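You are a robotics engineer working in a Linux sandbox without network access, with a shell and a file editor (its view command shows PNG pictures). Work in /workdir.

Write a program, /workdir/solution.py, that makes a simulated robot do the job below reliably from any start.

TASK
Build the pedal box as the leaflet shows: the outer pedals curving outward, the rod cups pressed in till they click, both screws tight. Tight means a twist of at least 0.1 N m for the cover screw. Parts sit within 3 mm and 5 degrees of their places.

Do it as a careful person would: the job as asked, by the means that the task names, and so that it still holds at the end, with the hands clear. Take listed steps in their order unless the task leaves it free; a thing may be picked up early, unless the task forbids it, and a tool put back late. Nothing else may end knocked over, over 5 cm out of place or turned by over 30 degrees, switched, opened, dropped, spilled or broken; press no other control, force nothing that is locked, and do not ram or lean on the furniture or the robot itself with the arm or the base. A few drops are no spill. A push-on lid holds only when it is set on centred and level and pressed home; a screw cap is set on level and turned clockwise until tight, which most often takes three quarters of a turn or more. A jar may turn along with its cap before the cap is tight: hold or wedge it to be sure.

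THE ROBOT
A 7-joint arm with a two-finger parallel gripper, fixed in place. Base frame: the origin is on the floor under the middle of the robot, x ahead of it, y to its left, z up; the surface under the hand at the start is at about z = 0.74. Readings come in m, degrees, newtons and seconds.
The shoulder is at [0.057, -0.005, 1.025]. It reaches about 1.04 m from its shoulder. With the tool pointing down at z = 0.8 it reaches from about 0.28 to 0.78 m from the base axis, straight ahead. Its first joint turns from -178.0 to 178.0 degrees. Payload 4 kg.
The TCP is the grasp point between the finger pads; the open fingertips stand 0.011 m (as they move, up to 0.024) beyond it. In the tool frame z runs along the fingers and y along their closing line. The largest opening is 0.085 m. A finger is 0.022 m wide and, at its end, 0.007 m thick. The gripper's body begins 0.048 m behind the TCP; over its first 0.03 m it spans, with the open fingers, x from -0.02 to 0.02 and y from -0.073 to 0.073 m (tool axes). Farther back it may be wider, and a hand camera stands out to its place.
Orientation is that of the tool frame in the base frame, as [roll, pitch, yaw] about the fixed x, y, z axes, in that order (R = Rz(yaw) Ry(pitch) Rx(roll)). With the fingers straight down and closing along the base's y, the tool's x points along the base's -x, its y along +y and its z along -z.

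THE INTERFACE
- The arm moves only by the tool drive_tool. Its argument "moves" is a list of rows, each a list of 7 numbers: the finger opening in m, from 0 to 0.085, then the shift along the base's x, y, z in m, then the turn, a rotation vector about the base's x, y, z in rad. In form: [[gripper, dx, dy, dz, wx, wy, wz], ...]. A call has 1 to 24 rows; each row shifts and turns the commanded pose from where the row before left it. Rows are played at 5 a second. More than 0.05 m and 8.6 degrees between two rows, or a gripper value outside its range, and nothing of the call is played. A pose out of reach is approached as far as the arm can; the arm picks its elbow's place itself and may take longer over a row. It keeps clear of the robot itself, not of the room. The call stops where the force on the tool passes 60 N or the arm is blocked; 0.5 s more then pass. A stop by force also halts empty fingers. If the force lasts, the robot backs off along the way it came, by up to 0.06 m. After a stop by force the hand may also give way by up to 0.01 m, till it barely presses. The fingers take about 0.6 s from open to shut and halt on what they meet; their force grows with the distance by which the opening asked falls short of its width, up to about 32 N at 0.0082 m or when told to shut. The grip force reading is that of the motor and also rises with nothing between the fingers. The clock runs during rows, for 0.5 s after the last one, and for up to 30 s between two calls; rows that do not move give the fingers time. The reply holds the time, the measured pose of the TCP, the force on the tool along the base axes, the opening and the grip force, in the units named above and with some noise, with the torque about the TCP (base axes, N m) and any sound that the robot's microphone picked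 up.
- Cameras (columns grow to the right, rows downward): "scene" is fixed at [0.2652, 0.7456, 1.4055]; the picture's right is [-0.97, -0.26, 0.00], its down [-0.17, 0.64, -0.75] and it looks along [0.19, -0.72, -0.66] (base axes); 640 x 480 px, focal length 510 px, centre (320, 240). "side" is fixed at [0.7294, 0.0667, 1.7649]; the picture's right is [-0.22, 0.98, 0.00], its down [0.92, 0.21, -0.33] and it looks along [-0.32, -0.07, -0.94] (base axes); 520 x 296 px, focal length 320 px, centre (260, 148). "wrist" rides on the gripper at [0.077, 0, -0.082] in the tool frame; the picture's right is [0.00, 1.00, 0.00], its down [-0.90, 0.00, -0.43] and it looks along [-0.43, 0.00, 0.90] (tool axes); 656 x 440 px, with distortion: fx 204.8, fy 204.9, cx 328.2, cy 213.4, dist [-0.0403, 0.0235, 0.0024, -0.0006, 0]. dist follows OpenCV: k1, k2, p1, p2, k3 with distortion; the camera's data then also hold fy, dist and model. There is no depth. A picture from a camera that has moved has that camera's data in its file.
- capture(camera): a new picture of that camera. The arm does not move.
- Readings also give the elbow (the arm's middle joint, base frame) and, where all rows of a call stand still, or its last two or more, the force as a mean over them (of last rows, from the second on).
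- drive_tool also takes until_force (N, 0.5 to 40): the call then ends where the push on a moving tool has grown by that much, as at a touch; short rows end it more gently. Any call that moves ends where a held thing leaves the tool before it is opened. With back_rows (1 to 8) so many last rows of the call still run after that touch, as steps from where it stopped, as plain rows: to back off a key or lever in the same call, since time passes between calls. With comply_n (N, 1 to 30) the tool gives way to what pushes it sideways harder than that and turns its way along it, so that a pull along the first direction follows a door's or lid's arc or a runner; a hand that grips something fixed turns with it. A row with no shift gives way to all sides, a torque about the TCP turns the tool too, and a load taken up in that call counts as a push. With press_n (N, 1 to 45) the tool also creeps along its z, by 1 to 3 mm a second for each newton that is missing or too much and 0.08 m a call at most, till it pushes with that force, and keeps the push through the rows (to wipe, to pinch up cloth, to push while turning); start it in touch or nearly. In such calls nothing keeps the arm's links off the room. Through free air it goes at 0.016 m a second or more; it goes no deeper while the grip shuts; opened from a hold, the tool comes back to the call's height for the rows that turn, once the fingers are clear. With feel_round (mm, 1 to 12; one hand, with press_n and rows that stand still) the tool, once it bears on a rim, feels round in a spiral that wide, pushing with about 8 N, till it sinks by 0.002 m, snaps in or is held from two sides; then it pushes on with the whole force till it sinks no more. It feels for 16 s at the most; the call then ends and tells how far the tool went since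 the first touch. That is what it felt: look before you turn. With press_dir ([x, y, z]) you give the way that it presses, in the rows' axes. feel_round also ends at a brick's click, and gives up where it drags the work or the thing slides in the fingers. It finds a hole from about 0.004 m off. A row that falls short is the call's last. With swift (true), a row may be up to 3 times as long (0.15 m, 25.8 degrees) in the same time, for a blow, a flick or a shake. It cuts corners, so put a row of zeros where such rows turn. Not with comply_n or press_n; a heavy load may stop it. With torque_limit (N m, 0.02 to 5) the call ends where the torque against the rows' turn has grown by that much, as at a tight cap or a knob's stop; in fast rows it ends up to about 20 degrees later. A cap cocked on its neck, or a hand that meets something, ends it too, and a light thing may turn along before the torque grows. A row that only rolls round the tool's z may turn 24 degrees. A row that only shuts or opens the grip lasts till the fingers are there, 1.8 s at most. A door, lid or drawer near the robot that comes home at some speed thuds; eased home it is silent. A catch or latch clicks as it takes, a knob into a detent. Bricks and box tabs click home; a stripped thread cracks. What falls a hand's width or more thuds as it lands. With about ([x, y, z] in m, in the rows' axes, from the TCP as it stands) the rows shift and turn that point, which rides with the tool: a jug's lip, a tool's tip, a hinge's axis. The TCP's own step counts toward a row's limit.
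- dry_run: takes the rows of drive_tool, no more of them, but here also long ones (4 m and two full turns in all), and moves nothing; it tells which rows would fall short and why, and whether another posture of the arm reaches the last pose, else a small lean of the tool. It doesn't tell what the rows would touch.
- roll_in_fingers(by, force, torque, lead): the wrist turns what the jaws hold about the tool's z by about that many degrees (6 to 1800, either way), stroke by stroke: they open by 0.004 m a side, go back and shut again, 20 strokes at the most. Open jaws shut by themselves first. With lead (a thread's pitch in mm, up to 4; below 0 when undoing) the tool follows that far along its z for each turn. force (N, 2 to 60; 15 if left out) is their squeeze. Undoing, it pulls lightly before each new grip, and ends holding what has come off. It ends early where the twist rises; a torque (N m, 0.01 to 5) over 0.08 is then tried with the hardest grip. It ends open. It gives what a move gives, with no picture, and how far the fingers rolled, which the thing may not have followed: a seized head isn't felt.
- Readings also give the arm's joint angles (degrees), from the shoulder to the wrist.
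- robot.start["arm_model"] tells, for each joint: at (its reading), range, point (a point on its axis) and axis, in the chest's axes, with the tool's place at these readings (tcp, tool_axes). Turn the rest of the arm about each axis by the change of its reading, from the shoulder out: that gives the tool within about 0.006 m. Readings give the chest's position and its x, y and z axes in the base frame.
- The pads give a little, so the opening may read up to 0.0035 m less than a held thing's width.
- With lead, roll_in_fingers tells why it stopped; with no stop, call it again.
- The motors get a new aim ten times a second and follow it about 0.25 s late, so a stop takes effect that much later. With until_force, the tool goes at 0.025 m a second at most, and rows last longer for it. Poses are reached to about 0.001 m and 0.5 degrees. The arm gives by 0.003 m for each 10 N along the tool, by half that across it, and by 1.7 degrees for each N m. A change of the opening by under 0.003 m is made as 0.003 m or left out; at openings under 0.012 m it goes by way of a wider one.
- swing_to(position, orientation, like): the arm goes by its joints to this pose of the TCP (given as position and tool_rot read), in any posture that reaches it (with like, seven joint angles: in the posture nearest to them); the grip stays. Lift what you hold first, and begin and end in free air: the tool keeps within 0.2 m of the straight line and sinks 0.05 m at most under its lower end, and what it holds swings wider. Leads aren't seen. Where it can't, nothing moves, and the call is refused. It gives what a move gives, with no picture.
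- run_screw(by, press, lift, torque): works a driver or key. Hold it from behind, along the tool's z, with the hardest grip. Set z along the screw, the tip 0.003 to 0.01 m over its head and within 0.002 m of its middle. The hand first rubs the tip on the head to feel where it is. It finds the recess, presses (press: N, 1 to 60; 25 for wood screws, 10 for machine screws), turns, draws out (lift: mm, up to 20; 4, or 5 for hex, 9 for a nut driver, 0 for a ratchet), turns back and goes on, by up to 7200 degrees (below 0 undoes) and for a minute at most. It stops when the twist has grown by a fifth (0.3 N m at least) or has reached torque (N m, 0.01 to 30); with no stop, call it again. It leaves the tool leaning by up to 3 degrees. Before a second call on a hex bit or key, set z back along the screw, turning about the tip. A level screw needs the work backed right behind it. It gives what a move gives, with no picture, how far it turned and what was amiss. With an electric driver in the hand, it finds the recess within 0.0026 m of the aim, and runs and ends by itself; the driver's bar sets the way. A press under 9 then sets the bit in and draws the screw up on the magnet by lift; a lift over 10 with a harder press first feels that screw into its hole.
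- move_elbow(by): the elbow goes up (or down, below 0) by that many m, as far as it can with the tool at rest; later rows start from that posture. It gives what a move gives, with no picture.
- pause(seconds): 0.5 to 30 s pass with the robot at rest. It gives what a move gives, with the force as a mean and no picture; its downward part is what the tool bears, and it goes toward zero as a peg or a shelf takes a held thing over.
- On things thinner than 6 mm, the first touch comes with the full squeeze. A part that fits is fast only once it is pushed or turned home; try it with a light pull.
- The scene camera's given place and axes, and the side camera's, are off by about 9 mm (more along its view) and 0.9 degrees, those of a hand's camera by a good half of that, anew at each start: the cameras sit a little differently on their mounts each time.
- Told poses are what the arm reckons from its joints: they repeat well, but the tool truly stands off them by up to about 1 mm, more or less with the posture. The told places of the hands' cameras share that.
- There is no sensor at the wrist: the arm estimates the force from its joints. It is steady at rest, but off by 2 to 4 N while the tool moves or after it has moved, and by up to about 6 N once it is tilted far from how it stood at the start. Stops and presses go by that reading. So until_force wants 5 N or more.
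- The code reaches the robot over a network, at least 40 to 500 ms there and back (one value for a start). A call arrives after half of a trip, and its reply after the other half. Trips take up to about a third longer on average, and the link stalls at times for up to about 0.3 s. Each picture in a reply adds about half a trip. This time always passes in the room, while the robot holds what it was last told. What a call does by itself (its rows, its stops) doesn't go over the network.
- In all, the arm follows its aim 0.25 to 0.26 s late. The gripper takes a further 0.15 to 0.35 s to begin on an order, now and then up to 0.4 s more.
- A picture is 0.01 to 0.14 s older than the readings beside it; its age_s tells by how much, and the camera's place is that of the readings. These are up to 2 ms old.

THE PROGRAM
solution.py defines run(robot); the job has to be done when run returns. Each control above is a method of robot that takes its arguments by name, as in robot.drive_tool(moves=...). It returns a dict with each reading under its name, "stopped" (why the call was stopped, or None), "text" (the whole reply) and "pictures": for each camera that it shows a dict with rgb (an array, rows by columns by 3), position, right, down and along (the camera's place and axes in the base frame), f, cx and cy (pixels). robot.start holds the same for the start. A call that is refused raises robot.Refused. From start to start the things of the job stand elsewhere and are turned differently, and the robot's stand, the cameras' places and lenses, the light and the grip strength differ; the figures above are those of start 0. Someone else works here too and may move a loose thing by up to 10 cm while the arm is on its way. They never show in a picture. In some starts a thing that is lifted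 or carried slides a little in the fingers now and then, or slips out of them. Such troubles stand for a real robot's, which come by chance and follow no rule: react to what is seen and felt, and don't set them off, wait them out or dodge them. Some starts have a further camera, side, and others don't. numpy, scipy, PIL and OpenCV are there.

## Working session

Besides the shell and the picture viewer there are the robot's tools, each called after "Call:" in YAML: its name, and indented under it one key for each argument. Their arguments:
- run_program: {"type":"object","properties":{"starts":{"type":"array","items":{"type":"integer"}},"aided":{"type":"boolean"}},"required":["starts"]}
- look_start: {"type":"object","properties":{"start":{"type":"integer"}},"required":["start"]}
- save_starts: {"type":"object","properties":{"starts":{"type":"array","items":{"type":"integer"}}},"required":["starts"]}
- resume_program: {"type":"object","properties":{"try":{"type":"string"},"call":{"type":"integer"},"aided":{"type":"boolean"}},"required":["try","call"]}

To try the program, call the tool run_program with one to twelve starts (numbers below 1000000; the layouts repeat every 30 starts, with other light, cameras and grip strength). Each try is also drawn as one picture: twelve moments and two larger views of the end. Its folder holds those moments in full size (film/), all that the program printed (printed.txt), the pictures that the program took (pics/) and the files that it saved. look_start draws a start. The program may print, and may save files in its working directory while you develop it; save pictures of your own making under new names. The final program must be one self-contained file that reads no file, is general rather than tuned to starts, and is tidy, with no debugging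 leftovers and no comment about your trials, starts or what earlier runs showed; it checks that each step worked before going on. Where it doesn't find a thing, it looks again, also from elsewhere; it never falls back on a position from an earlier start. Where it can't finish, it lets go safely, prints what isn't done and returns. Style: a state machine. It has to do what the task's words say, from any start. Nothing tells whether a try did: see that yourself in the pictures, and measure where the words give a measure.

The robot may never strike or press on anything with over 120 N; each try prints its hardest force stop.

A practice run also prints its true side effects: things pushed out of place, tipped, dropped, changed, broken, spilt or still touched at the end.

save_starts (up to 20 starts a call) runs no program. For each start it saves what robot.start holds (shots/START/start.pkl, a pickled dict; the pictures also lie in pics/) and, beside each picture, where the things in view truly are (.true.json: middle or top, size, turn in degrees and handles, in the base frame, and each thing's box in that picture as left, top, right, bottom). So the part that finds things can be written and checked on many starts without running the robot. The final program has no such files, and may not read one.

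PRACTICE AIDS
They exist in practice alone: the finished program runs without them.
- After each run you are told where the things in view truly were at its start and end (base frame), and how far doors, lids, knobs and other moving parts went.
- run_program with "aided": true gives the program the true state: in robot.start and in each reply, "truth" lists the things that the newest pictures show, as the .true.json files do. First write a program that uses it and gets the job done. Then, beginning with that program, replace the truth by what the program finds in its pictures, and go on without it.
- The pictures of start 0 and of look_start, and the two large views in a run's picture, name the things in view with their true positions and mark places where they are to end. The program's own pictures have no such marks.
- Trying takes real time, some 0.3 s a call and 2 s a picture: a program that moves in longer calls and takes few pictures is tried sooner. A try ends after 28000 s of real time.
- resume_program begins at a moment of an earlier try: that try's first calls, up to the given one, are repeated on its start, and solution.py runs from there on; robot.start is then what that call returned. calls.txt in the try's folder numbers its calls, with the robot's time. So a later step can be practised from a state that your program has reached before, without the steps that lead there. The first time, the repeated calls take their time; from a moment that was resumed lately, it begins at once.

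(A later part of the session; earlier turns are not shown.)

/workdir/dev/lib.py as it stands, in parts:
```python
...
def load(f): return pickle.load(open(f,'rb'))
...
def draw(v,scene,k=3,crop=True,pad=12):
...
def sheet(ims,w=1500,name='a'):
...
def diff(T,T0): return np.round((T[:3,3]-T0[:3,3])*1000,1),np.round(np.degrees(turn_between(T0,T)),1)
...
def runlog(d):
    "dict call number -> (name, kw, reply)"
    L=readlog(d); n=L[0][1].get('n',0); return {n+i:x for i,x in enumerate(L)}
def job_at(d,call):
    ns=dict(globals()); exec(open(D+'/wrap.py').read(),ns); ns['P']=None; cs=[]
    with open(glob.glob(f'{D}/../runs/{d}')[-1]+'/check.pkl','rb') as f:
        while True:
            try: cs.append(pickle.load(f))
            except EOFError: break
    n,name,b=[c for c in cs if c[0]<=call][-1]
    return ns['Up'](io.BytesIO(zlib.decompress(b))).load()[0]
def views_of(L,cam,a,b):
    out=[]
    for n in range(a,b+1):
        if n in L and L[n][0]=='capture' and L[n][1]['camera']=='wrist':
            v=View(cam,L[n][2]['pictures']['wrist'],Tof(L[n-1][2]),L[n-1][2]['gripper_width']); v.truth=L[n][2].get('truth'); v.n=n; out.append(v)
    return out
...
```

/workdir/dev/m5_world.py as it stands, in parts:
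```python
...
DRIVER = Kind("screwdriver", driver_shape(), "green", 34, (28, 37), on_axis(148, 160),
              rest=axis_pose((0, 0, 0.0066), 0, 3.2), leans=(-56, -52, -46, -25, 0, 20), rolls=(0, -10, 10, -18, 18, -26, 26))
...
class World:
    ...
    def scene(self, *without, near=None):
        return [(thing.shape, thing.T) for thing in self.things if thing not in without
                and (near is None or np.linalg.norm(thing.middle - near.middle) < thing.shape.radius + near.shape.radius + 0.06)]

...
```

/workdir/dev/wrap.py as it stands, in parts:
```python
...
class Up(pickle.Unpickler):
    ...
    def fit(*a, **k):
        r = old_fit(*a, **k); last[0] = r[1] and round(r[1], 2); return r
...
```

Call:
run_program:
  starts: [3,4,9,13]
  aided: true

```text
start 3: the program ran to its end; ended at 2440 s after 1063 calls; force stops 0; side effects: none; picture: runs/027_start3/film.png
truly, at the start (base frame, m): pedal box middle [0.549, 0.07, 0.772], turned -91.0 degrees; felt buffer middle [0.646, -0.155, 0.749], turned 15.0 degrees; soft pedal middle [0.476, 0.407, 0.748], turned -80.0 degrees; felt buffer middle [0.705, -0.038, 0.749], turned -180.0 degrees; sostenuto pedal middle [0.45, 0.252, 0.747], turned -90.0 degrees; felt buffer middle [0.391, -0.119, 0.749], turned 10.0 degrees; sustain pedal middle [0.466, 0.339, 0.748], turned -80.0 degrees; pedal box cover middle [0.451, -0.235, 0.768], turned 170.0 degrees; rod cup middle [0.408, 0.143, 0.749], turned -61.0 degrees; rod cup middle [0.584, 0.39, 0.749], turned -76.0 degrees; rod cup middle [0.689, -0.229, 0.749], turned -131.0 degrees; cover screw middle [0.617, 0.237, 0.744], turned -48.0 degrees; cover screw middle [0.672, -0.09, 0.744], turned -89.0 degrees; parts block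 middle [0.658, 0.08, 0.751], turned -90.0 degrees
truly, at the end (base frame, m): pedal box middle [0.549, 0.07, 0.772], turned -91.0 degrees; felt buffer middle [0.504, 0.071, 0.759], turned 89.0 degrees; soft pedal middle [0.499, 0.146, 0.775], turned -91.0 degrees; felt buffer middle [0.505, 0.141, 0.759], turned -66.0 degrees; sostenuto pedal middle [0.498, 0.071, 0.775], turned -91.0 degrees; felt buffer middle [0.504, 0.001, 0.759], turned -109.0 degrees; sustain pedal middle [0.497, -0.004, 0.775], turned -91.0 degrees; pedal box cover middle [0.529, 0.07, 0.824], turned -91.0 degrees; rod cup middle [0.605, 0.069, 0.786], turned -67.0 degrees; rod cup middle [0.604, -0.001, 0.786], turned 35.0 degrees; rod cup middle [0.606, 0.139, 0.786], turned -30.0 degrees; cover screw middle [0.528, -0.046, 0.803], turned 49.0 degrees; cover screw middle [0.531, 0.186, 0.803], turned -117.0 degrees; cross screwdriver middle [0.678, 0.312, 0.755], turned 97.0 degrees; parts block middle [0.658, 0.08, 0.751], turned -90.0 degrees; leaflet middle [0.873, 0.159, 0.873], turned -88.0 degrees
fit_felt: the fingers did not close on the felt
The pedal box is built.

start 4: the program ran to its end; ended at 1638 s after 916 calls; force stops 0; side effects: none; picture: runs/027_start4/film.png
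truly, at the start (base frame, m): pedal box middle [0.542, 0.16, 0.772], turned -89.0 degrees; felt buffer middle [0.409, 0.213, 0.749], turned -93.0 degrees; soft pedal middle [0.476, 0.511, 0.748], turned -75.0 degrees; felt buffer middle [0.687, 0.01, 0.749], turned -166.0 degrees; sostenuto pedal middle [0.472, 0.346, 0.747], turned -88.0 degrees; felt buffer middle [0.657, -0.052, 0.749], turned 97.0 degrees; sustain pedal middle [0.469, 0.411, 0.748], turned -90.0 degrees; pedal box cover middle [0.483, -0.07, 0.768], turned 12.0 degrees; rod cup middle [0.61, 0.383, 0.752], turned -88.0 degrees; rod cup middle [0.675, -0.031, 0.749], turned -34.0 degrees; rod cup middle [0.669, -0.126, 0.749], turned -56.0 degrees; cover screw middle [0.396, 0.113, 0.744], turned 127.0 degrees; cover screw middle [0.722, 0.104, 0.744], turned -2.0 degrees; red plug middle [0.47, -0.273, 0.747], turned 0.0 degrees; yellow plug middle [0.509, -0.279, 0.747], turned 0.0 degrees; blue plug middle [0.431, -0.301, 0.747], turned 0.0 degrees
truly, at the end (base frame, m): pedal box middle [0.542, 0.159, 0.772], turned -89.0 degrees; felt buffer middle [0.499, 0.088, 0.759], turned -30.0 degrees; soft pedal middle [0.489, 0.234, 0.775], turned -90.0 degrees; felt buffer middle [0.496, 0.229, 0.759], turned 90.0 degrees; sostenuto pedal middle [0.491, 0.159, 0.775], turned -89.0 degrees; felt buffer middle [0.497, 0.159, 0.759], turned -111.0 degrees; sustain pedal middle [0.493, 0.084, 0.775], turned -89.0 degrees; pedal box cover middle [0.522, 0.159, 0.824], turned 91.0 degrees; rod cup middle [0.598, 0.161, 0.786], turned -159.0 degrees; rod cup middle [0.6, 0.091, 0.786], turned -52.0 degrees; rod cup middle [0.596, 0.229, 0.786], turned -51.0 degrees; cross screwdriver middle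 [0.682, 0.442, 0.755], turned 74.0 degrees; parts block middle [0.658, 0.18, 0.751], turned -90.0 degrees; hammer head middle [0.608, 0.639, 0.778], turned -180.0 degrees; leaflet middle [0.864, 0.18, 0.873], turned -95.0 degrees; hammer head middle [0.564, 0.639, 0.778], turned 180.0 degrees
The pedal box is built.

start 9: the program ran to its end; ended at 1071 s after 642 calls; force stops 0; side effects: none; picture: runs/027_start9/film.png
truly, at the start (base frame, m): pedal box middle [0.523, 0.081, 0.772], turned 24.0 degrees; felt buffer middle [0.768, 0.19, 0.749], turned 110.0 degrees; soft pedal middle [0.495, 0.449, 0.748], turned -79.0 degrees; felt buffer middle [0.757, -0.181, 0.749], turned -38.0 degrees; sostenuto pedal middle [0.527, 0.296, 0.747], turned -92.0 degrees; felt buffer middle [0.462, -0.231, 0.749], turned -90.0 degrees; sustain pedal middle [0.519, 0.361, 0.748], turned -90.0 degrees; pedal box cover middle [0.537, -0.109, 0.768], turned 2.0 degrees; rod cup middle [0.642, 0.238, 0.749], turned 150.0 degrees; rod cup middle [0.641, 0.358, 0.763], turned -108.0 degrees; rod cup middle [0.527, 0.269, 0.749], turned -12.0 degrees; hammer head middle [0.482, 0.589, 0.778], turned -180.0 degrees; hammer head middle [0.526, 0.589, 0.778], turned -180.0 degrees
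truly, at the end (base frame, m): pedal box middle [0.523, 0.081, 0.772], turned 24.0 degrees; felt buffer middle [0.541, 0.039, 0.759], turned -112.0 degrees; soft pedal middle [0.495, 0.449, 0.748], turned -79.0 degrees; felt buffer middle [0.744, -0.13, 0.751], turned -24.0 degrees; sostenuto pedal middle [0.527, 0.296, 0.747], turned -92.0 degrees; felt buffer middle [0.477, 0.011, 0.759], turned 13.0 degrees; sustain pedal middle [0.519, 0.361, 0.748], turned -90.0 degrees; pedal box cover middle [0.537, -0.109, 0.768], turned 2.0 degrees; rod cup middle [0.642, 0.238, 0.749], turned 150.0 degrees; rod cup middle [0.641, 0.358, 0.763], turned -108.0 degrees; rod cup middle [0.527, 0.269, 0.749], turned -12.0 degrees; cover screw middle [0.576, -0.212, 0.744], turned 80.0 degrees; cover screw middle [0.503, -0.213, 0.744], turned -43.0 degrees; parts block middle [0.708, 0.13, 0.751], turned -90.0 degrees; cross screwdriver middle [0.705, 0.381, 0.755], turned 79.0 degrees; leaflet middle [0.91, 0.19, 0.873], turned -94.0 degrees
fit_felt: the fingers did not close on the felt
fit_felt: the arm was stopped on its way (the held thing left the tool; the commanded pose is now the measured one)
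recover: the felt is not between the fingers
fit_felt: no way to grip the next part was found
fit_felt: no way to grip the next part was found
fit_felt: no way to grip the next part was found
fit_felt: no way to grip the next part was found
Not done: 1 felts to fit, 3 pedals to fit, 3 rod cups to press in, 1 cover to put on, 2 screws to set in

start 13: the program ran to its end; ended at 2279 s after 1360 calls; force stops 0; side effects: none; picture: runs/027_start13/film.png
truly, at the start (base frame, m): pedal box middle [0.391, 0.05, 0.772], turned 94.0 degrees; felt buffer middle [0.658, 0.217, 0.749], turned -11.0 degrees; soft pedal middle [0.441, 0.375, 0.748], turned -90.0 degrees; felt buffer middle [0.742, -0.198, 0.749], turned -161.0 degrees; sostenuto pedal middle [0.445, 0.233, 0.747], turned -92.0 degrees; felt buffer middle [0.658, -0.119, 0.749], turned -60.0 degrees; sustain pedal middle [0.419, 0.311, 0.748], turned -90.0 degrees; pedal box cover middle [0.403, -0.171, 0.768], turned 0.0 degrees; rod cup middle [0.553, 0.009, 0.749], turned 147.0 degrees; rod cup middle [0.46, 0.431, 0.749], turned -178.0 degrees; rod cup middle [0.615, 0.133, 0.749], turned 137.0 degrees; cover screw middle [0.697, -0.202, 0.744], turned 2.0 degrees; cover screw middle [0.353, -0.271, 0.744], turned -119.0 degrees; hammer head middle [0.382, 0.538, 0.778], turned -180.0 degrees; hammer head middle [0.426, 0.538, 0.778], turned -180.0 degrees; hammer head middle [0.47, 0.538, 0.778], turned 180.0 degrees
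truly, at the end (base frame, m): pedal box middle [0.39, 0.05, 0.772], turned 94.0 degrees; felt buffer middle [0.44, -0.017, 0.759], turned -158.0 degrees; soft pedal middle [0.446, -0.023, 0.775], turned 93.0 degrees; felt buffer middle [0.431, 0.122, 0.759], turned -67.0 degrees; sostenuto pedal middle [0.441, 0.053, 0.775], turned 94.0 degrees; felt buffer middle [0.435, 0.052, 0.759], turned -41.0 degrees; sustain pedal middle [0.437, 0.128, 0.775], turned 93.0 degrees; pedal box cover middle [0.41, 0.051, 0.824], turned 94.0 degrees; rod cup middle [0.335, 0.045, 0.786], turned -48.0 degrees; rod cup middle [0.33, 0.116, 0.786], turned 28.0 degrees; rod cup middle [0.339, -0.024, 0.786], turned -6.0 degrees; cover screw middle [0.403, 0.167, 0.803], turned 112.0 degrees; cover screw middle [0.418, -0.065, 0.803], turned 20.0 degrees; cross screwdriver middle [0.672, 0.323, 0.756], turned 110.0 degrees; leaflet middle [0.806, 0.113, 0.873], turned -95.0 degrees; parts block middle [0.652, 0.062, 0.751], turned -89.0 degrees
fit_cover: the cover does not go into its seat
fit_screw: the arm was stopped on its way (the held thing left the tool; the commanded pose is now the measured one)
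recover: the screw is not between the fingers
tighten: the arm was stopped on its way (out of reach)
tighten: the arm has no clear way
recover: the arm has no clear way
recover: the arm was stopped on its way (the held thing left the tool; the commanded pose is now the measured one)
recover: the screwdriver is not between the fingers
Not done: 2 screws to tighten, 1 screwdriver to put back
```

```bash
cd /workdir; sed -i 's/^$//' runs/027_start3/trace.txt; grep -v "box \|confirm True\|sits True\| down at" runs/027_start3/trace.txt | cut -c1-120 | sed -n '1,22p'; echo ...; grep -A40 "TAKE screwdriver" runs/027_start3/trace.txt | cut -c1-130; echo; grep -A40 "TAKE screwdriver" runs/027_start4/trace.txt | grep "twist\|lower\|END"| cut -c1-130
```

```text
[0 0s] == survey
[55 102s] stock missing [] cpu 38
[55 102s] TAKE felt at [0.706, -0.038, 0.749] (210,0,0) c2/5
[80 192s] TROUBLE the fingers did not close on the felt
[80 192s] == recover
[81 194s] == survey
[143 321s] stock missing [] cpu 56
[143 321s] TAKE felt at [0.708, -0.093, 0.749] (240,0,0) c2/5
[166 385s]   load 0.48 d[0.0, 0.0, 0.0] r[0.0, 0.0, 0.0] err[2, 1, -1] tilt1
[166 385s]   took (240,0,0) w18.4 c2
[173 398s]   load 0.52 d[-1.4, -0.0, -0.7] r[-0.0, -0.6, 0.0] err[1, 0, -1] tilt1
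[176 402s]   load 0.54 d[-0.1, 0.0, 0.0] r[-0.0, -0.2, 0.0] err[0, 0, 0] tilt1
[181 412s]   lower 0.1 (0,-1,0) F[-1.2, 1.3, 1.7]
[189 424s] TAKE felt at [0.647, -0.155, 0.749] (300,10,0) c1/5
[205 456s]   load 0.33 d[0.0, 0.0, 0.0] r[0.0, 0.0, 0.0] err[0, 1, 0] tilt0
[205 456s]   took (285,10,0) w18.4 c1
[211 466s]   load 0.35 d[-0.6, -0.0, -0.3] r[0.0, -0.3, -0.0] err[1, 1, 1] tilt1
[214 471s]   load 0.56 d[0.0, 0.0, 0.0] r[0.0, 0.0, 0.0] err[1, 0, 0] tilt1
[219 482s]   lower 0.1 (359,10,0) F[-0.2, 0.5, 1.1]
[227 493s] TAKE felt at [0.391, -0.119, 0.749] (285,0,0) c1/5
[245 527s]   load 0.51 d[-0.5, -0.0, -0.0] r[0.0, -0.2, -0.0] err[1, 0, 0] tilt1
[245 527s]   took (300,0,0) w18.4 c1
...
[987 2284s] TAKE screwdriver at [0.68, 0.312, 0.752] (276,-52,0) c1/3
[1001 2314s]   confirm True moved[0.3, 0.7, 0.0] up0.06 err[1, 1, -3] tilt0
[1010 2332s]   load 0.78 d[0.0, 0.0, 0.0] r[0.0, 0.0, 0.0] err[1, -1, -3] tilt0
[1010 2332s]   took (276,-52,0) w33.3 c0
[1020 2353s]   load 0.61 d[0.3, 0.1, 1.5] r[-0.2, -1.6, 0.2] err[-2, 3, 0] tilt87
[1020 2353s]   box 0.79 moved[0.2, 0.5] err[1, 1, 0] tilt0
[1025 2362s]   lower 0.0 (130,33,0) F[-0.6, 0.7, 1.8]
[1027 2366s]    stop: stopped in row 3: the torque grew by the amount asked; the commanded pose is now the measured one
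[1027 2366s]   twist True -5 dz0.3 M0.22 F[-0.3, 1.0, 1.6]
[1040 2392s]   load 0.66 d[0.2, 0.1, 0.4] r[-0.1, 0.1, 0.0] err[4, 0, 0] tilt85
[1040 2392s]   box 0.62 moved[0.2, -0.3] err[1, 1, 0] tilt0
[1045 2402s]   lower -0.5 (350,34,0) F[0.2, 0.7, 4.5]
[1047 2408s]    stop: stopped in row 9: the torque grew by the amount asked; the commanded pose is now the measured one
[1047 2408s]   twist True -33 dz0.0 M0.09 F[-1.3, 0.1, 0.9]
[1051 2414s]  down at [0.669, 0.414, 0.747]
[1057 2427s]   load 0.64 d[-0.9, -0.3, 0.0] r[0.2, 1.1, -0.1] err[1, 1, -3] tilt1
[1061 2435s]   lower -0.4 (276,-53,0) F[-0.1, 0.0, 1.4]
[1063 2440s] END cpu 116

[874 1561s]   lower 0.0 (0,34,1) F[0.2, 2.8, -1.2]
[876 1566s]   twist True -21 dz0.1 M-0.04 F[-0.7, 1.3, 0.0]
[897 1596s]   lower 2.7 (150,33,0) F[-0.4, 0.0, -0.6]
[899 1606s]   twist True -102 dz-0.2 M-0.14 F[-0.3, 0.9, -2.8]
[914 1634s]   lower -0.6 (254,-53,0) F[-1.4, 2.4, 1.3]
[916 1638s] END cpu 90
```

```bash
cd /workdir; cut -c1-130 runs/027_start9/trace.txt | grep -v "box \|sits True" | head -42; echo; grep -A100 "TAKE cover" runs/027_start13/trace.txt | grep -v "box \|confirm True\|sits True\| down at\|load" | cut -c1-130 | head -90
```

```text
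[0 0s] == survey
[55 82s] stock missing [] cpu 35
[55 82s] TAKE felt at [0.463, -0.231, 0.749] (15,0,0) c1/14
[65 126s]   confirm True moved[-0.3, 0.5, 0.0] up1.00 err[0, 0, 0] tilt0
[72 140s] TROUBLE the fingers did not close on the felt
[72 140s] == recover
[73 142s] == survey
[133 232s] stock missing [] cpu 51
[133 232s] TAKE felt at [0.532, -0.257, 0.749] (15,0,0) c1/14
[143 257s]   confirm True moved[-0.3, 0.4, 0.0] up1.00 err[0, 0, 0] tilt0
[153 274s]   load 0.53 d[-1.0, 0.0, -0.0] r[-0.0, -0.2, 0.0] err[2, 0, 0] tilt0
[153 274s]   took (15,0,0) w18.3 c1
[159 282s]   load 0.62 d[0.2, 0.0, 0.2] r[0.0, -0.1, -0.0] err[0, 1, -1] tilt0
[162 284s]   load 0.63 d[0.2, -0.0, 0.2] r[0.0, -0.1, -0.0] err[0, 0, -1] tilt0
[167 293s]   lower -1.0 (114,0,0) F[-0.2, 0.5, 3.0]
[175 303s] TAKE felt at [0.769, 0.189, 0.749] (345,10,0) c2/5
[189 328s]   confirm True moved[-0.2, 0.6, 0.0] up1.00 err[1, -1, 0] tilt0
[198 344s]   load 0.33 d[0.0, 0.0, 0.0] r[0.0, 0.0, 0.0] err[1, -1, -2] tilt0
[198 344s]   took (345,10,0) w18.9 c2
[201 350s] refused swing_to: it found no way there; nothing moved
[203 354s] refused swing_to: it found no way there; nothing moved
[205 358s] refused swing_to: it found no way there; nothing moved
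[211 365s] refused swing_to: it found no way there; nothing moved
[213 367s] refused swing_to: it found no way there; nothing moved
[215 370s] refused swing_to: it found no way there; nothing moved
[218 372s]   load 0.33 d[0.0, 0.0, 0.0] r[0.0, 0.0, 0.0] err[-1, 1, -2] tilt0
[221 377s] refused swing_to: it found no way there; nothing moved
[223 380s] refused swing_to: it found no way there; nothing moved
[225 382s] refused swing_to: it found no way there; nothing moved
[228 385s]   load 0.4 d[-0.3, -0.1, 0.2] r[0.0, -0.2, -0.0] err[-1, 1, -2] tilt1
[233 393s]   lower -1.3 (113,10,0) F[-1.9, 0.5, 4.0]
[245 412s] TAKE felt at [0.758, -0.182, 0.749] (270,10,0) c3/5
[259 436s]   confirm True moved[0.1, 0.3, 0.0] up1.00 err[1, -1, 0] tilt0
[273 463s]   load 0.19 d[0.0, 0.0, 0.0] r[0.0, 0.0, 0.0] err[0, 0, 0] tilt0
[273 463s]   took (105,-10,0) w18.9 c3
[274 466s]    stop: the held thing left the tool; the commanded pose is now the measured one
[274 466s] TROUBLE the arm was stopped on its way (the held thing left the tool; the commanded pose is now the measured one)
[274 466s] == recover
[275 467s] TROUBLE the felt is not between the fingers
[275 467s] == recover
[276 468s] == survey
[334 554s] stock missing [] cpu 74

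[584 884s] TAKE cover at [0.403, -0.171, 0.768] (180,0,0) c0/0
[602 907s]   took (180,0,0) w28.0 c0
[618 928s]   lower 4.2 (274,1,0) F[0.4, -0.9, -2.1]
[625 936s]   lower 9.1 (273,1,0) F[1.1, -3.2, -2.7]
[631 942s]   lower 4.2 (274,1,0) F[-0.5, -1.0, -2.2]
[638 950s]   lower 4.2 (274,0,0) F[0.1, -1.6, -1.4]
[644 957s]   lower 4.2 (274,1,0) F[-1.2, -0.3, -1.3]
[650 963s]   lower 10.7 (274,0,0) F[1.6, -1.3, -2.7]
[656 970s]   lower 4.5 (274,0,0) F[-2.6, 1.5, -1.3]
[662 977s]   lower 4.3 (274,0,0) F[1.1, -0.2, -4.1]
[669 984s]   lower 4.9 (274,0,0) F[-1.6, -2.3, -2.5]
[675 990s]   lower 11.8 (274,1,0) F[-0.1, -0.3, -2.3]
[682 998s]   lower 4.1 (274,0,0) F[-0.7, 1.2, -2.3]
[688 1004s]   lower 4.3 (274,0,0) F[2.4, -0.4, -2.3]
[695 1012s]   lower 9.7 (274,0,0) F[-0.2, -0.6, -3.2]
[695 1012s] TROUBLE the cover does not go into its seat
[695 1012s] == recover
[704 1025s]   lower 3.2 (180,-2,0) F[-0.8, 0.6, -3.1]
[707 1029s] == survey
[765 1109s] stock missing [] cpu 95
[765 1109s] TAKE cover at [0.403, -0.172, 0.768] (0,0,0) c0/0
[785 1141s]   took (0,0,0) w28.0 c0
[800 1160s]   lower 1.5 (94,-1,0) F[-0.1, 0.7, -2.2]
[810 1170s] TAKE screw at [0.698, -0.202, 0.744] (120,0,0) c0/3
[829 1198s]   took (120,0,0) w10.4 c0
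[836 1208s]   lower -0.6 (120,0,0) F[0.0, 0.3, 2.7]
[838 1211s] TAKE screw at [0.676, -0.199, 0.744] (120,-55,0) c2/2
[865 1256s]   took (119,-55,0) w10.4 c4
[867 1258s] refused swing_to: it found no way there; nothing moved
[869 1262s] refused swing_to: it found no way there; nothing moved
[871 1266s] refused swing_to: it found no way there; nothing moved
[877 1272s] refused swing_to: it found no way there; nothing moved
[879 1274s] refused swing_to: it found no way there; nothing moved
[881 1276s] refused swing_to: it found no way there; nothing moved
[887 1282s] refused swing_to: it found no way there; nothing moved
[889 1284s] refused swing_to: it found no way there; nothing moved
[891 1286s] refused swing_to: it found no way there; nothing moved
[899 1294s]   lower -0.8 (109,28,0) F[0.3, 0.7, 0.8]
[925 1330s]   lower 1.3 (202,0,0) F[-0.1, 0.1, -0.4]
[929 1400s]   roll 570.0 z0.8361 F[-0.5, -0.4, 0.5]
[932 1465s]   roll 501.0 z0.8363 F[0.4, 1.1, -0.8]
[937 1517s]    stop: the twist at the wrist rose to the torque asked for
[937 1517s]   roll 347.0 z0.8366 F[-0.7, 0.4, 0.3]
[945 1525s] TAKE screw at [0.353, -0.271, 0.744] (122,0,0) c1/3
[967 1559s]   took (123,0,0) w10.4 c1
[977 1574s]   lower -0.4 (40,0,0) F[0.2, -0.8, 2.7]
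[979 1577s] TAKE screw at [0.346, -0.269, 0.744] (40,-55,0) c2/2
[1000 1608s]   took (39,-55,0) w10.4 c2
[1002 1613s]    heard: thud
[1002 1613s]    stop: the held thing left the tool; the commanded pose is now the measured one
[1002 1613s] TROUBLE the arm was stopped on its way (the held thing left the tool; the commanded pose is now the measured one)
[1002 1613s] == recover
[1003 1614s] TROUBLE the screw is not between the fingers
[1003 1614s] == recover
[1004 1615s] == survey
[1063 1700s] stock missing [] cpu 112
[1063 1700s] TAKE screw at [0.402, -0.105, 0.744] (225,-55,0) c5/2
[1085 1739s]   took (227,-55,0) w10.4 c4
[1088 1743s] refused swing_to: it found no way there; nothing moved
[1090 1745s] refused swing_to: it found no way there; nothing moved
[1092 1747s] refused swing_to: it found no way there; nothing moved
[1097 1754s] refused swing_to: it found no way there; nothing moved
[1099 1755s] refused swing_to: it found no way there; nothing moved
[1104 1760s] refused swing_to: it found no way there; nothing moved
[1106 1762s] refused swing_to: it found no way there; nothing moved
[1108 1765s] refused swing_to: it found no way there; nothing moved
[1116 1773s]   lower -0.5 (273,28,0) F[-0.4, -0.9, 0.7]
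[1142 1809s]   lower 1.4 (171,0,0) F[-0.3, 0.7, 0.1]
[1146 1870s]   roll 596.0 z0.8363 F[-0.4, -0.2, -0.6]
[1151 1931s]   roll 720.0 z0.8363 F[0.5, -0.7, -1.6]
[1156 1972s]    stop: the twist at the wrist rose to the torque asked for
[1156 1972s]   roll 280.0 z0.8367 F[-0.2, -1.6, -0.9]
[1166 1982s] TAKE screwdriver at [0.612, 0.304, 0.752] (269,-52,0) c0/1
[1188 2016s]   took (269,-52,0) w33.2 c0
[1191 2022s] refused swing_to: it found no way there; nothing moved
[1193 2024s] refused swing_to: it found no way there; nothing moved
[1195 2027s] refused swing_to: it found no way there; nothing moved
[1197 2030s] refused swing_to: it found no way there; nothing moved
[1204 2042s] refused swing_to: it found no way there; nothing moved
[1206 2044s] refused swing_to: it found no way there; nothing moved
[1207 2045s]    out of reach, approached as far as the arm can: row 3 (row 3: joint 7 at its end (1 is at the should
[1207 2045s] TROUBLE the arm was stopped on its way (out of reach)
[1207 2045s] == recover
[1220 2068s]   lower 3.9 (269,-52,0) F[-0.3, 0.4, -0.1]
[1223 2073s] == survey
```

```bash
cd /workdir/dev; python - <<'EOF'
from lib import *
def sw(d,a,b):
    L=runlog(d); q=None
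    for n in range(a-4,b+1):
        nm,kw,r=L[n]
        if nm=='swing_to' and n>=a: print(n,'from',q,'like',np.round(kw['like']).astype(int).tolist(),'REFUSED' if isinstance(r,str) else np.round(r['joint angles']).astype(int).tolist())
        if not isinstance(r,str) and 'joint angles' in r: q=np.round(r['joint angles']).astype(int).tolist()
sw('027_start9',199,213); print(); sw('027_start13',866,879); print(); sw('027_start13',1189,1207)
for d in ('027_start3','027_start4'):
    L=runlog(d); last=None
    for n,(nm,kw,r) in L.items():
        if nm=='capture' and n>600:
            s=sorted((t['centre'][1],t['centre'][2],t['yaw']) for t in r['truth'] if t['name']=='cover screw' and t['centre'][2]>.79)
            if s and s!=last: print(n,s); last=s
        if nm=='drive_tool' and 'torque_limit' in kw: print(n,'twist',r['torque'],r['stopped'] and r['stopped'][:30])
        if nm=='roll_in_fingers': print(n,'roll',r.get('fingers rolled'),(r['stopped'] or '')[:40])
EOF
grep -A9 "TAKE cover" ../runs/027_start13/trace.txt | head -9 | cut -c1-120; grep -c refused ../runs/027*/trace.txt
```

```text
199 from [11, 67, -24, 33, -151, -75, -41] like [11, 59, -24, 33, -151, -75, -41] [11, 60, -26, 33, -149, -75, -41]
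200 from [11, 60, -26, 33, -149, -75, -41] like [10, 48, -16, 54, -105, -33, -49] [10, 49, -16, 54, -104, -33, -49]
201 from [10, 49, -16, 54, -104, -33, -49] like [9, 38, -8, 76, -59, 9, -57] REFUSED
203 from [-12, 47, -49, 75, -101, -15, 7] like [7, 27, 0, 97, -12, 51, -66] REFUSED
205 from [-33, 52, -78, 95, -131, -66, 62] like [7, 35, 0, 97, -12, 51, -66] REFUSED
209 from [-30, 58, -72, 96, -131, -67, 62] like [-30, 54, -72, 96, -131, -67, 62] [-29, 56, -72, 94, -129, -67, 61]
210 from [-29, 56, -72, 94, -129, -67, 61] like [-21, 48, -48, 94, -91, -26, 22] [-21, 50, -49, 92, -90, -27, 22]
211 from [-21, 50, -49, 92, -90, -27, 22] like [-12, 41, -24, 92, -51, 15, -18] REFUSED
213 from [-32, 60, -68, 90, -108, -24, 60] like [-3, 35, 0, 90, -11, 56, -57] REFUSED

866 from [7, 51, 2, 99, -91, -47, 37] like [7, 37, 2, 99, -91, -47, 37] [7, 37, 2, 99, -91, -47, 37]
867 from [7, 37, 2, 99, -91, -47, 37] like [10, 25, 1, 108, -65, 0, -9] REFUSED
869 from [2, 25, -10, 108, -85, -5, 14] like [14, 13, 0, 116, -39, 47, -56] REFUSED
871 from [-40, 38, -83, 115, -155, -40, 62] like [14, 27, 0, 116, -39, 47, -56] REFUSED
875 from [-29, 48, -69, 115, -153, -40, 60] like [-29, 44, -69, 115, -153, -40, 60] [-28, 47, -69, 113, -150, -41, 58]
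876 from [-28, 47, -69, 113, -150, -41, 58] like [-14, 40, -46, 111, -115, -11, 20] [-14, 42, -46, 110, -112, -11, 19]
877 from [-14, 42, -46, 110, -112, -11, 19] like [1, 36, -23, 108, -77, 19, -20] REFUSED
879 from [-20, 51, -61, 107, -114, -11, 29] like [16, 31, 0, 104, -38, 49, -59] REFUSED

1189 from [0, 55, 1, 84, 117, -62, -48] like [0, 33, 1, 84, 117, -62, -48] [0, 32, 1, 84, 116, -63, -48]
1190 from [0, 32, 1, 84, 116, -63, -48] like [3, 29, -3, 81, 86, -21, -42] [2, 29, -3, 81, 88, -21, -43]
1191 from [2, 29, -3, 81, 88, -21, -43] like [5, 24, -7, 78, 56, 21, -36] REFUSED
1193 from [46, 34, 65, 80, 119, -21, -123] like [7, 20, -11, 75, 26, 62, -30] REFUSED
1195 from [57, 40, 88, 75, 140, -70, -164] like [10, 16, -15, 71, -4, 104, -24] REFUSED
1197 from [67, 32, 88, 73, 146, -116, -167] like [10, 38, -15, 71, -4, 104, -24] REFUSED
1201 from [47, 49, 64, 73, 145, -117, -166] like [47, 27, 64, 73, 145, -117, -166] [49, 25, 65, 74, 146, -117, -166]
1202 from [49, 25, 65, 74, 146, -117, -166] like [42, 25, 48, 71, 114, -73, -139] [43, 24, 50, 72, 115, -74, -139]
1203 from [43, 24, 50, 72, 115, -74, -139] like [36, 24, 33, 70, 84, -29, -112] [36, 23, 33, 71, 84, -29, -112]
1204 from [36, 23, 33, 71, 84, -29, -112] like [30, 23, 17, 69, 53, 15, -85] REFUSED
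1206 from [59, 36, 79, 70, 110, -21, -170] like [24, 21, 2, 68, 22, 59, -58] REFUSED
734 [(-0.09, 0.819, -84.0)]
738 [(-0.083, 0.819, -20.0)]
772 [(-0.083, 0.818, -18.0)]
782 [(0.116, 0.851, 105.0)]
789 [(0.142, 0.829, 105.0)]
799 [(0.187, 0.84, 105.0)]
811 [(0.186, 0.808, 107.0)]
832 roll 437.0 
837 roll 661.0 
842 roll 540.0 
847 roll 305.0 
852 roll 38.0 the twist at the wrist rose to the torqu
857 [(0.186, 0.803, -87.0)]
880 [(0.186, 0.803, -87.0), (0.236, 0.819, -49.0)]
888 [(0.186, 0.803, -87.0), (0.323, 0.819, 81.0)]
901 [(0.186, 0.803, -87.0)]
918 [(0.186, 0.803, -87.0), (0.322, 0.819, 86.0)]
924 [(0.012, 0.85, -117.0), (0.186, 0.803, -87.0)]
927 [(-0.039, 0.839, -117.0), (0.186, 0.803, -87.0)]
930 [(-0.046, 0.841, -118.0), (0.186, 0.803, -87.0)]
940 [(-0.046, 0.808, -118.0), (0.186, 0.803, -87.0)]
965 roll 564.0 
970 roll 720.0 
975 roll 150.0 it turns too hard, or the strokes slip, 
984 [(-0.046, 0.803, 55.0), (0.186, 0.803, -87.0)]
1027 twist [-0.13, 0.04, 0.22] stopped in row 3: the torque g
1037 [(-0.046, 0.803, 49.0), (0.186, 0.803, -87.0)]
1047 twist [0.08, 0.08, 0.09] stopped in row 9: the torque g
1057 [(-0.046, 0.803, 49.0), (0.186, 0.803, -117.0)]
640 [(0.567, 0.82, 141.0)]
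646 [(0.115, 0.848, -104.0)]
649 [(0.09, 0.827, -104.0)]
652 [(0.043, 0.84, -104.0)]
662 [(0.043, 0.808, -99.0)]
685 roll 673.0 
690 roll 720.0 
695 roll 137.0 the twist at the wrist rose to the torqu
700 [(0.043, 0.803, 69.0)]
725 [(0.043, 0.803, 69.0), (0.104, 0.819, 12.0)]
735 [(0.039, 0.818, 72.0), (0.043, 0.803, 69.0)]
748 [(0.043, 0.803, 69.0)]
763 [(0.04, 0.82, 124.0), (0.043, 0.803, 69.0)]
769 [(0.043, 0.803, 69.0), (0.199, 0.862, 110.0)]
774 [(0.043, 0.803, 69.0), (0.188, 0.837, 109.0)]
777 [(0.043, 0.803, 69.0), (0.275, 0.84, 110.0)]
787 [(0.043, 0.803, 69.0), (0.275, 0.808, 113.0)]
808 roll 690.0 
813 roll 720.0 
818 roll 163.0 the twist at the wrist rose to the torqu
823 [(0.043, 0.803, 69.0), (0.275, 0.803, -80.0)]
876 twist [0.04, -0.1, -0.04] stopped in row 7: the torque g
888 [(0.043, 0.803, 69.0), (0.275, 0.803, -96.0)]
899 twist [-0.01, -0.04, -0.14] stopped in row 24: the torque 
[584 884s] TAKE cover at [0.403, -0.171, 0.768] (180,0,0) c0/0
[595 897s]   confirm True moved[0.3, -0.2, 0.0] up1.00 err[0, 0, 0] tilt0
[602 907s]   load 0.73 d[-0.4, 0.1, 0.1] r[-0.2, 0.1, 0.2] err[-1, -1, 0] tilt0
[602 907s]   took (180,0,0) w28.0 c0
[609 918s]   load 0.84 d[-0.4, -0.0, 0.6] r[0.1, 0.1, -0.2] err[0, -1, 0] tilt0
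[609 918s]   box 0.45 moved[-0.3, 0.0] err[-1, 0, 0] tilt0
[612 921s]   load 0.95 d[-0.1, -0.1, 0.2] r[0.4, 0.3, -0.0] err[0, -2, -1] tilt0
[618 928s]   lower 4.2 (274,1,0) F[0.4, -0.9, -2.1]
[625 936s]   lower 9.1 (273,1,0) F[1.1, -3.2, -2.7]
../runs/027_start13/trace.txt:35
../runs/027_start3/trace.txt:10
../runs/027_start4/trace.txt:29
../runs/027_start9/trace.txt:9
```

```bash
cd /workdir/dev; python - <<'EOF'
from lib import *
from collections import Counter
C=Counter(); ex=[]
for d in ('027_start3','027_start4','027_start9','027_start13'):
    L=runlog(d); q=None
    for n,(nm,kw,r) in L.items():
        if nm=='swing_to':
            l=np.array(kw['like']); cross=l[5]*q[5]<0; ref=isinstance(r,str); hold=ff>3
            C[(f'cross {cross}',f'hold {hold}',f'refused {ref}')]+=1
            if cross!=ref: ex.append((d[4:],n,hold,ref,q.round().astype(int).tolist(),l.round().astype(int).tolist(),None if ref else np.round(r['joint angles']).astype(int).tolist()))
        if not isinstance(r,str) and 'joint angles' in r: q=np.array(r['joint angles']); ff=r['finger_force']
for k in sorted(C): print(k,C[k])
for e in ex[:3]+[e for e in ex if e[3]][:8]+[e for e in ex if e[2]][:5]: print(*e)
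ims=[]
for d,c in (('027_start3',1020),('027_start3',1040),('027_start4',868),('027_start4',891)):
    L=runlog(d); j=job_at(d,c); V=views_of(L,j.arm.camera,c-7,c+2); v=V[-1]; T=v.tool@j.hand.load.hold
    T2,s=fit([v],DRIVER.shape,T,(.002,.002,.002,.04,.04,.04),j.world.scene(j.hand.load.thing)); print(v.n,s,diff(T2,T))
    im=draw(v,[(DRIVER.shape,T2)],k=4,pad=25); ims.append(im)
sheet(ims,1600)
EOF
```

```text
('cross False', 'hold False', 'refused False') 903
('cross False', 'hold True', 'refused False') 291
('cross False', 'hold True', 'refused True') 4
('cross True', 'hold False', 'refused False') 32
('cross True', 'hold True', 'refused False') 6
('cross True', 'hold True', 'refused True') 79
start3 56 False False [35, 26, 1, 126, 84, 40, -138] [13, 36, 0, 101, 42, -9, -140] [12, 36, -1, 101, 40, -9, -137]
start3 94 False False [63, 53, 55, 77, 63, -12, -24] [50, 45, 26, 75, 41, 38, 13] [50, 44, 26, 75, 42, 38, 12]
start3 583 False False [24, 43, 0, 62, 40, 23, -93] [14, 44, 0, 69, 79, -24, -70] [13, 44, -1, 70, 79, -24, -69]
start4 444 True True [-24, 47, -60, 52, -125, -47, 65] [-22, 41, -44, 57, -93, -1, 28] None
start4 446 True True [-20, 41, -40, 56, -108, 1, 41] [-19, 35, -28, 60, -62, 46, -8] None
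start4 851 True True [21, 46, -2, 88, 84, -22, -14] [30, 37, 0, 94, 69, -2, 26] None
start13 867 True True [7, 37, 2, 99, -91, -47, 37] [10, 25, 1, 108, -65, 0, -9] None
start3 921 True False [12, 34, 0, 114, -34, -3, -38] [-13, 27, 0, 107, -43, 35, -88] [-13, 27, 1, 107, -44, 35, -86]
start4 383 True False [14, 37, 2, 91, -71, -6, 2] [13, 39, 1, 79, -53, 34, -27] [13, 39, 3, 78, -55, 35, -26]
start4 444 True True [-24, 47, -60, 52, -125, -47, 65] [-22, 41, -44, 57, -93, -1, 28] None
start4 446 True True [-20, 41, -40, 56, -108, 1, 41] [-19, 35, -28, 60, -62, 46, -8] None
start4 643 True False [22, 31, -1, 112, 0, -2, -49] [-3, 23, 0, 107, -42, 37, -83] [-2, 23, 2, 107, -44, 38, -82]
1020 0.6484161240429483 (array([-3.2,  1.5, -1.6]), array([0.5, 1.1, 0. ]))
1040 0.674712530451678 (array([-0.2,  0.6, -0.6]), array([0.2, 0.2, 0. ]))
865 0.6371395374137865 (array([ 2.1, -2.6, -1. ]), array([-1. , -0.7,  0.1]))
891 0.6133754370140998 (array([-1.5,  0.5, -0.2]), array([-0. ,  0.2, -0.1]))
```

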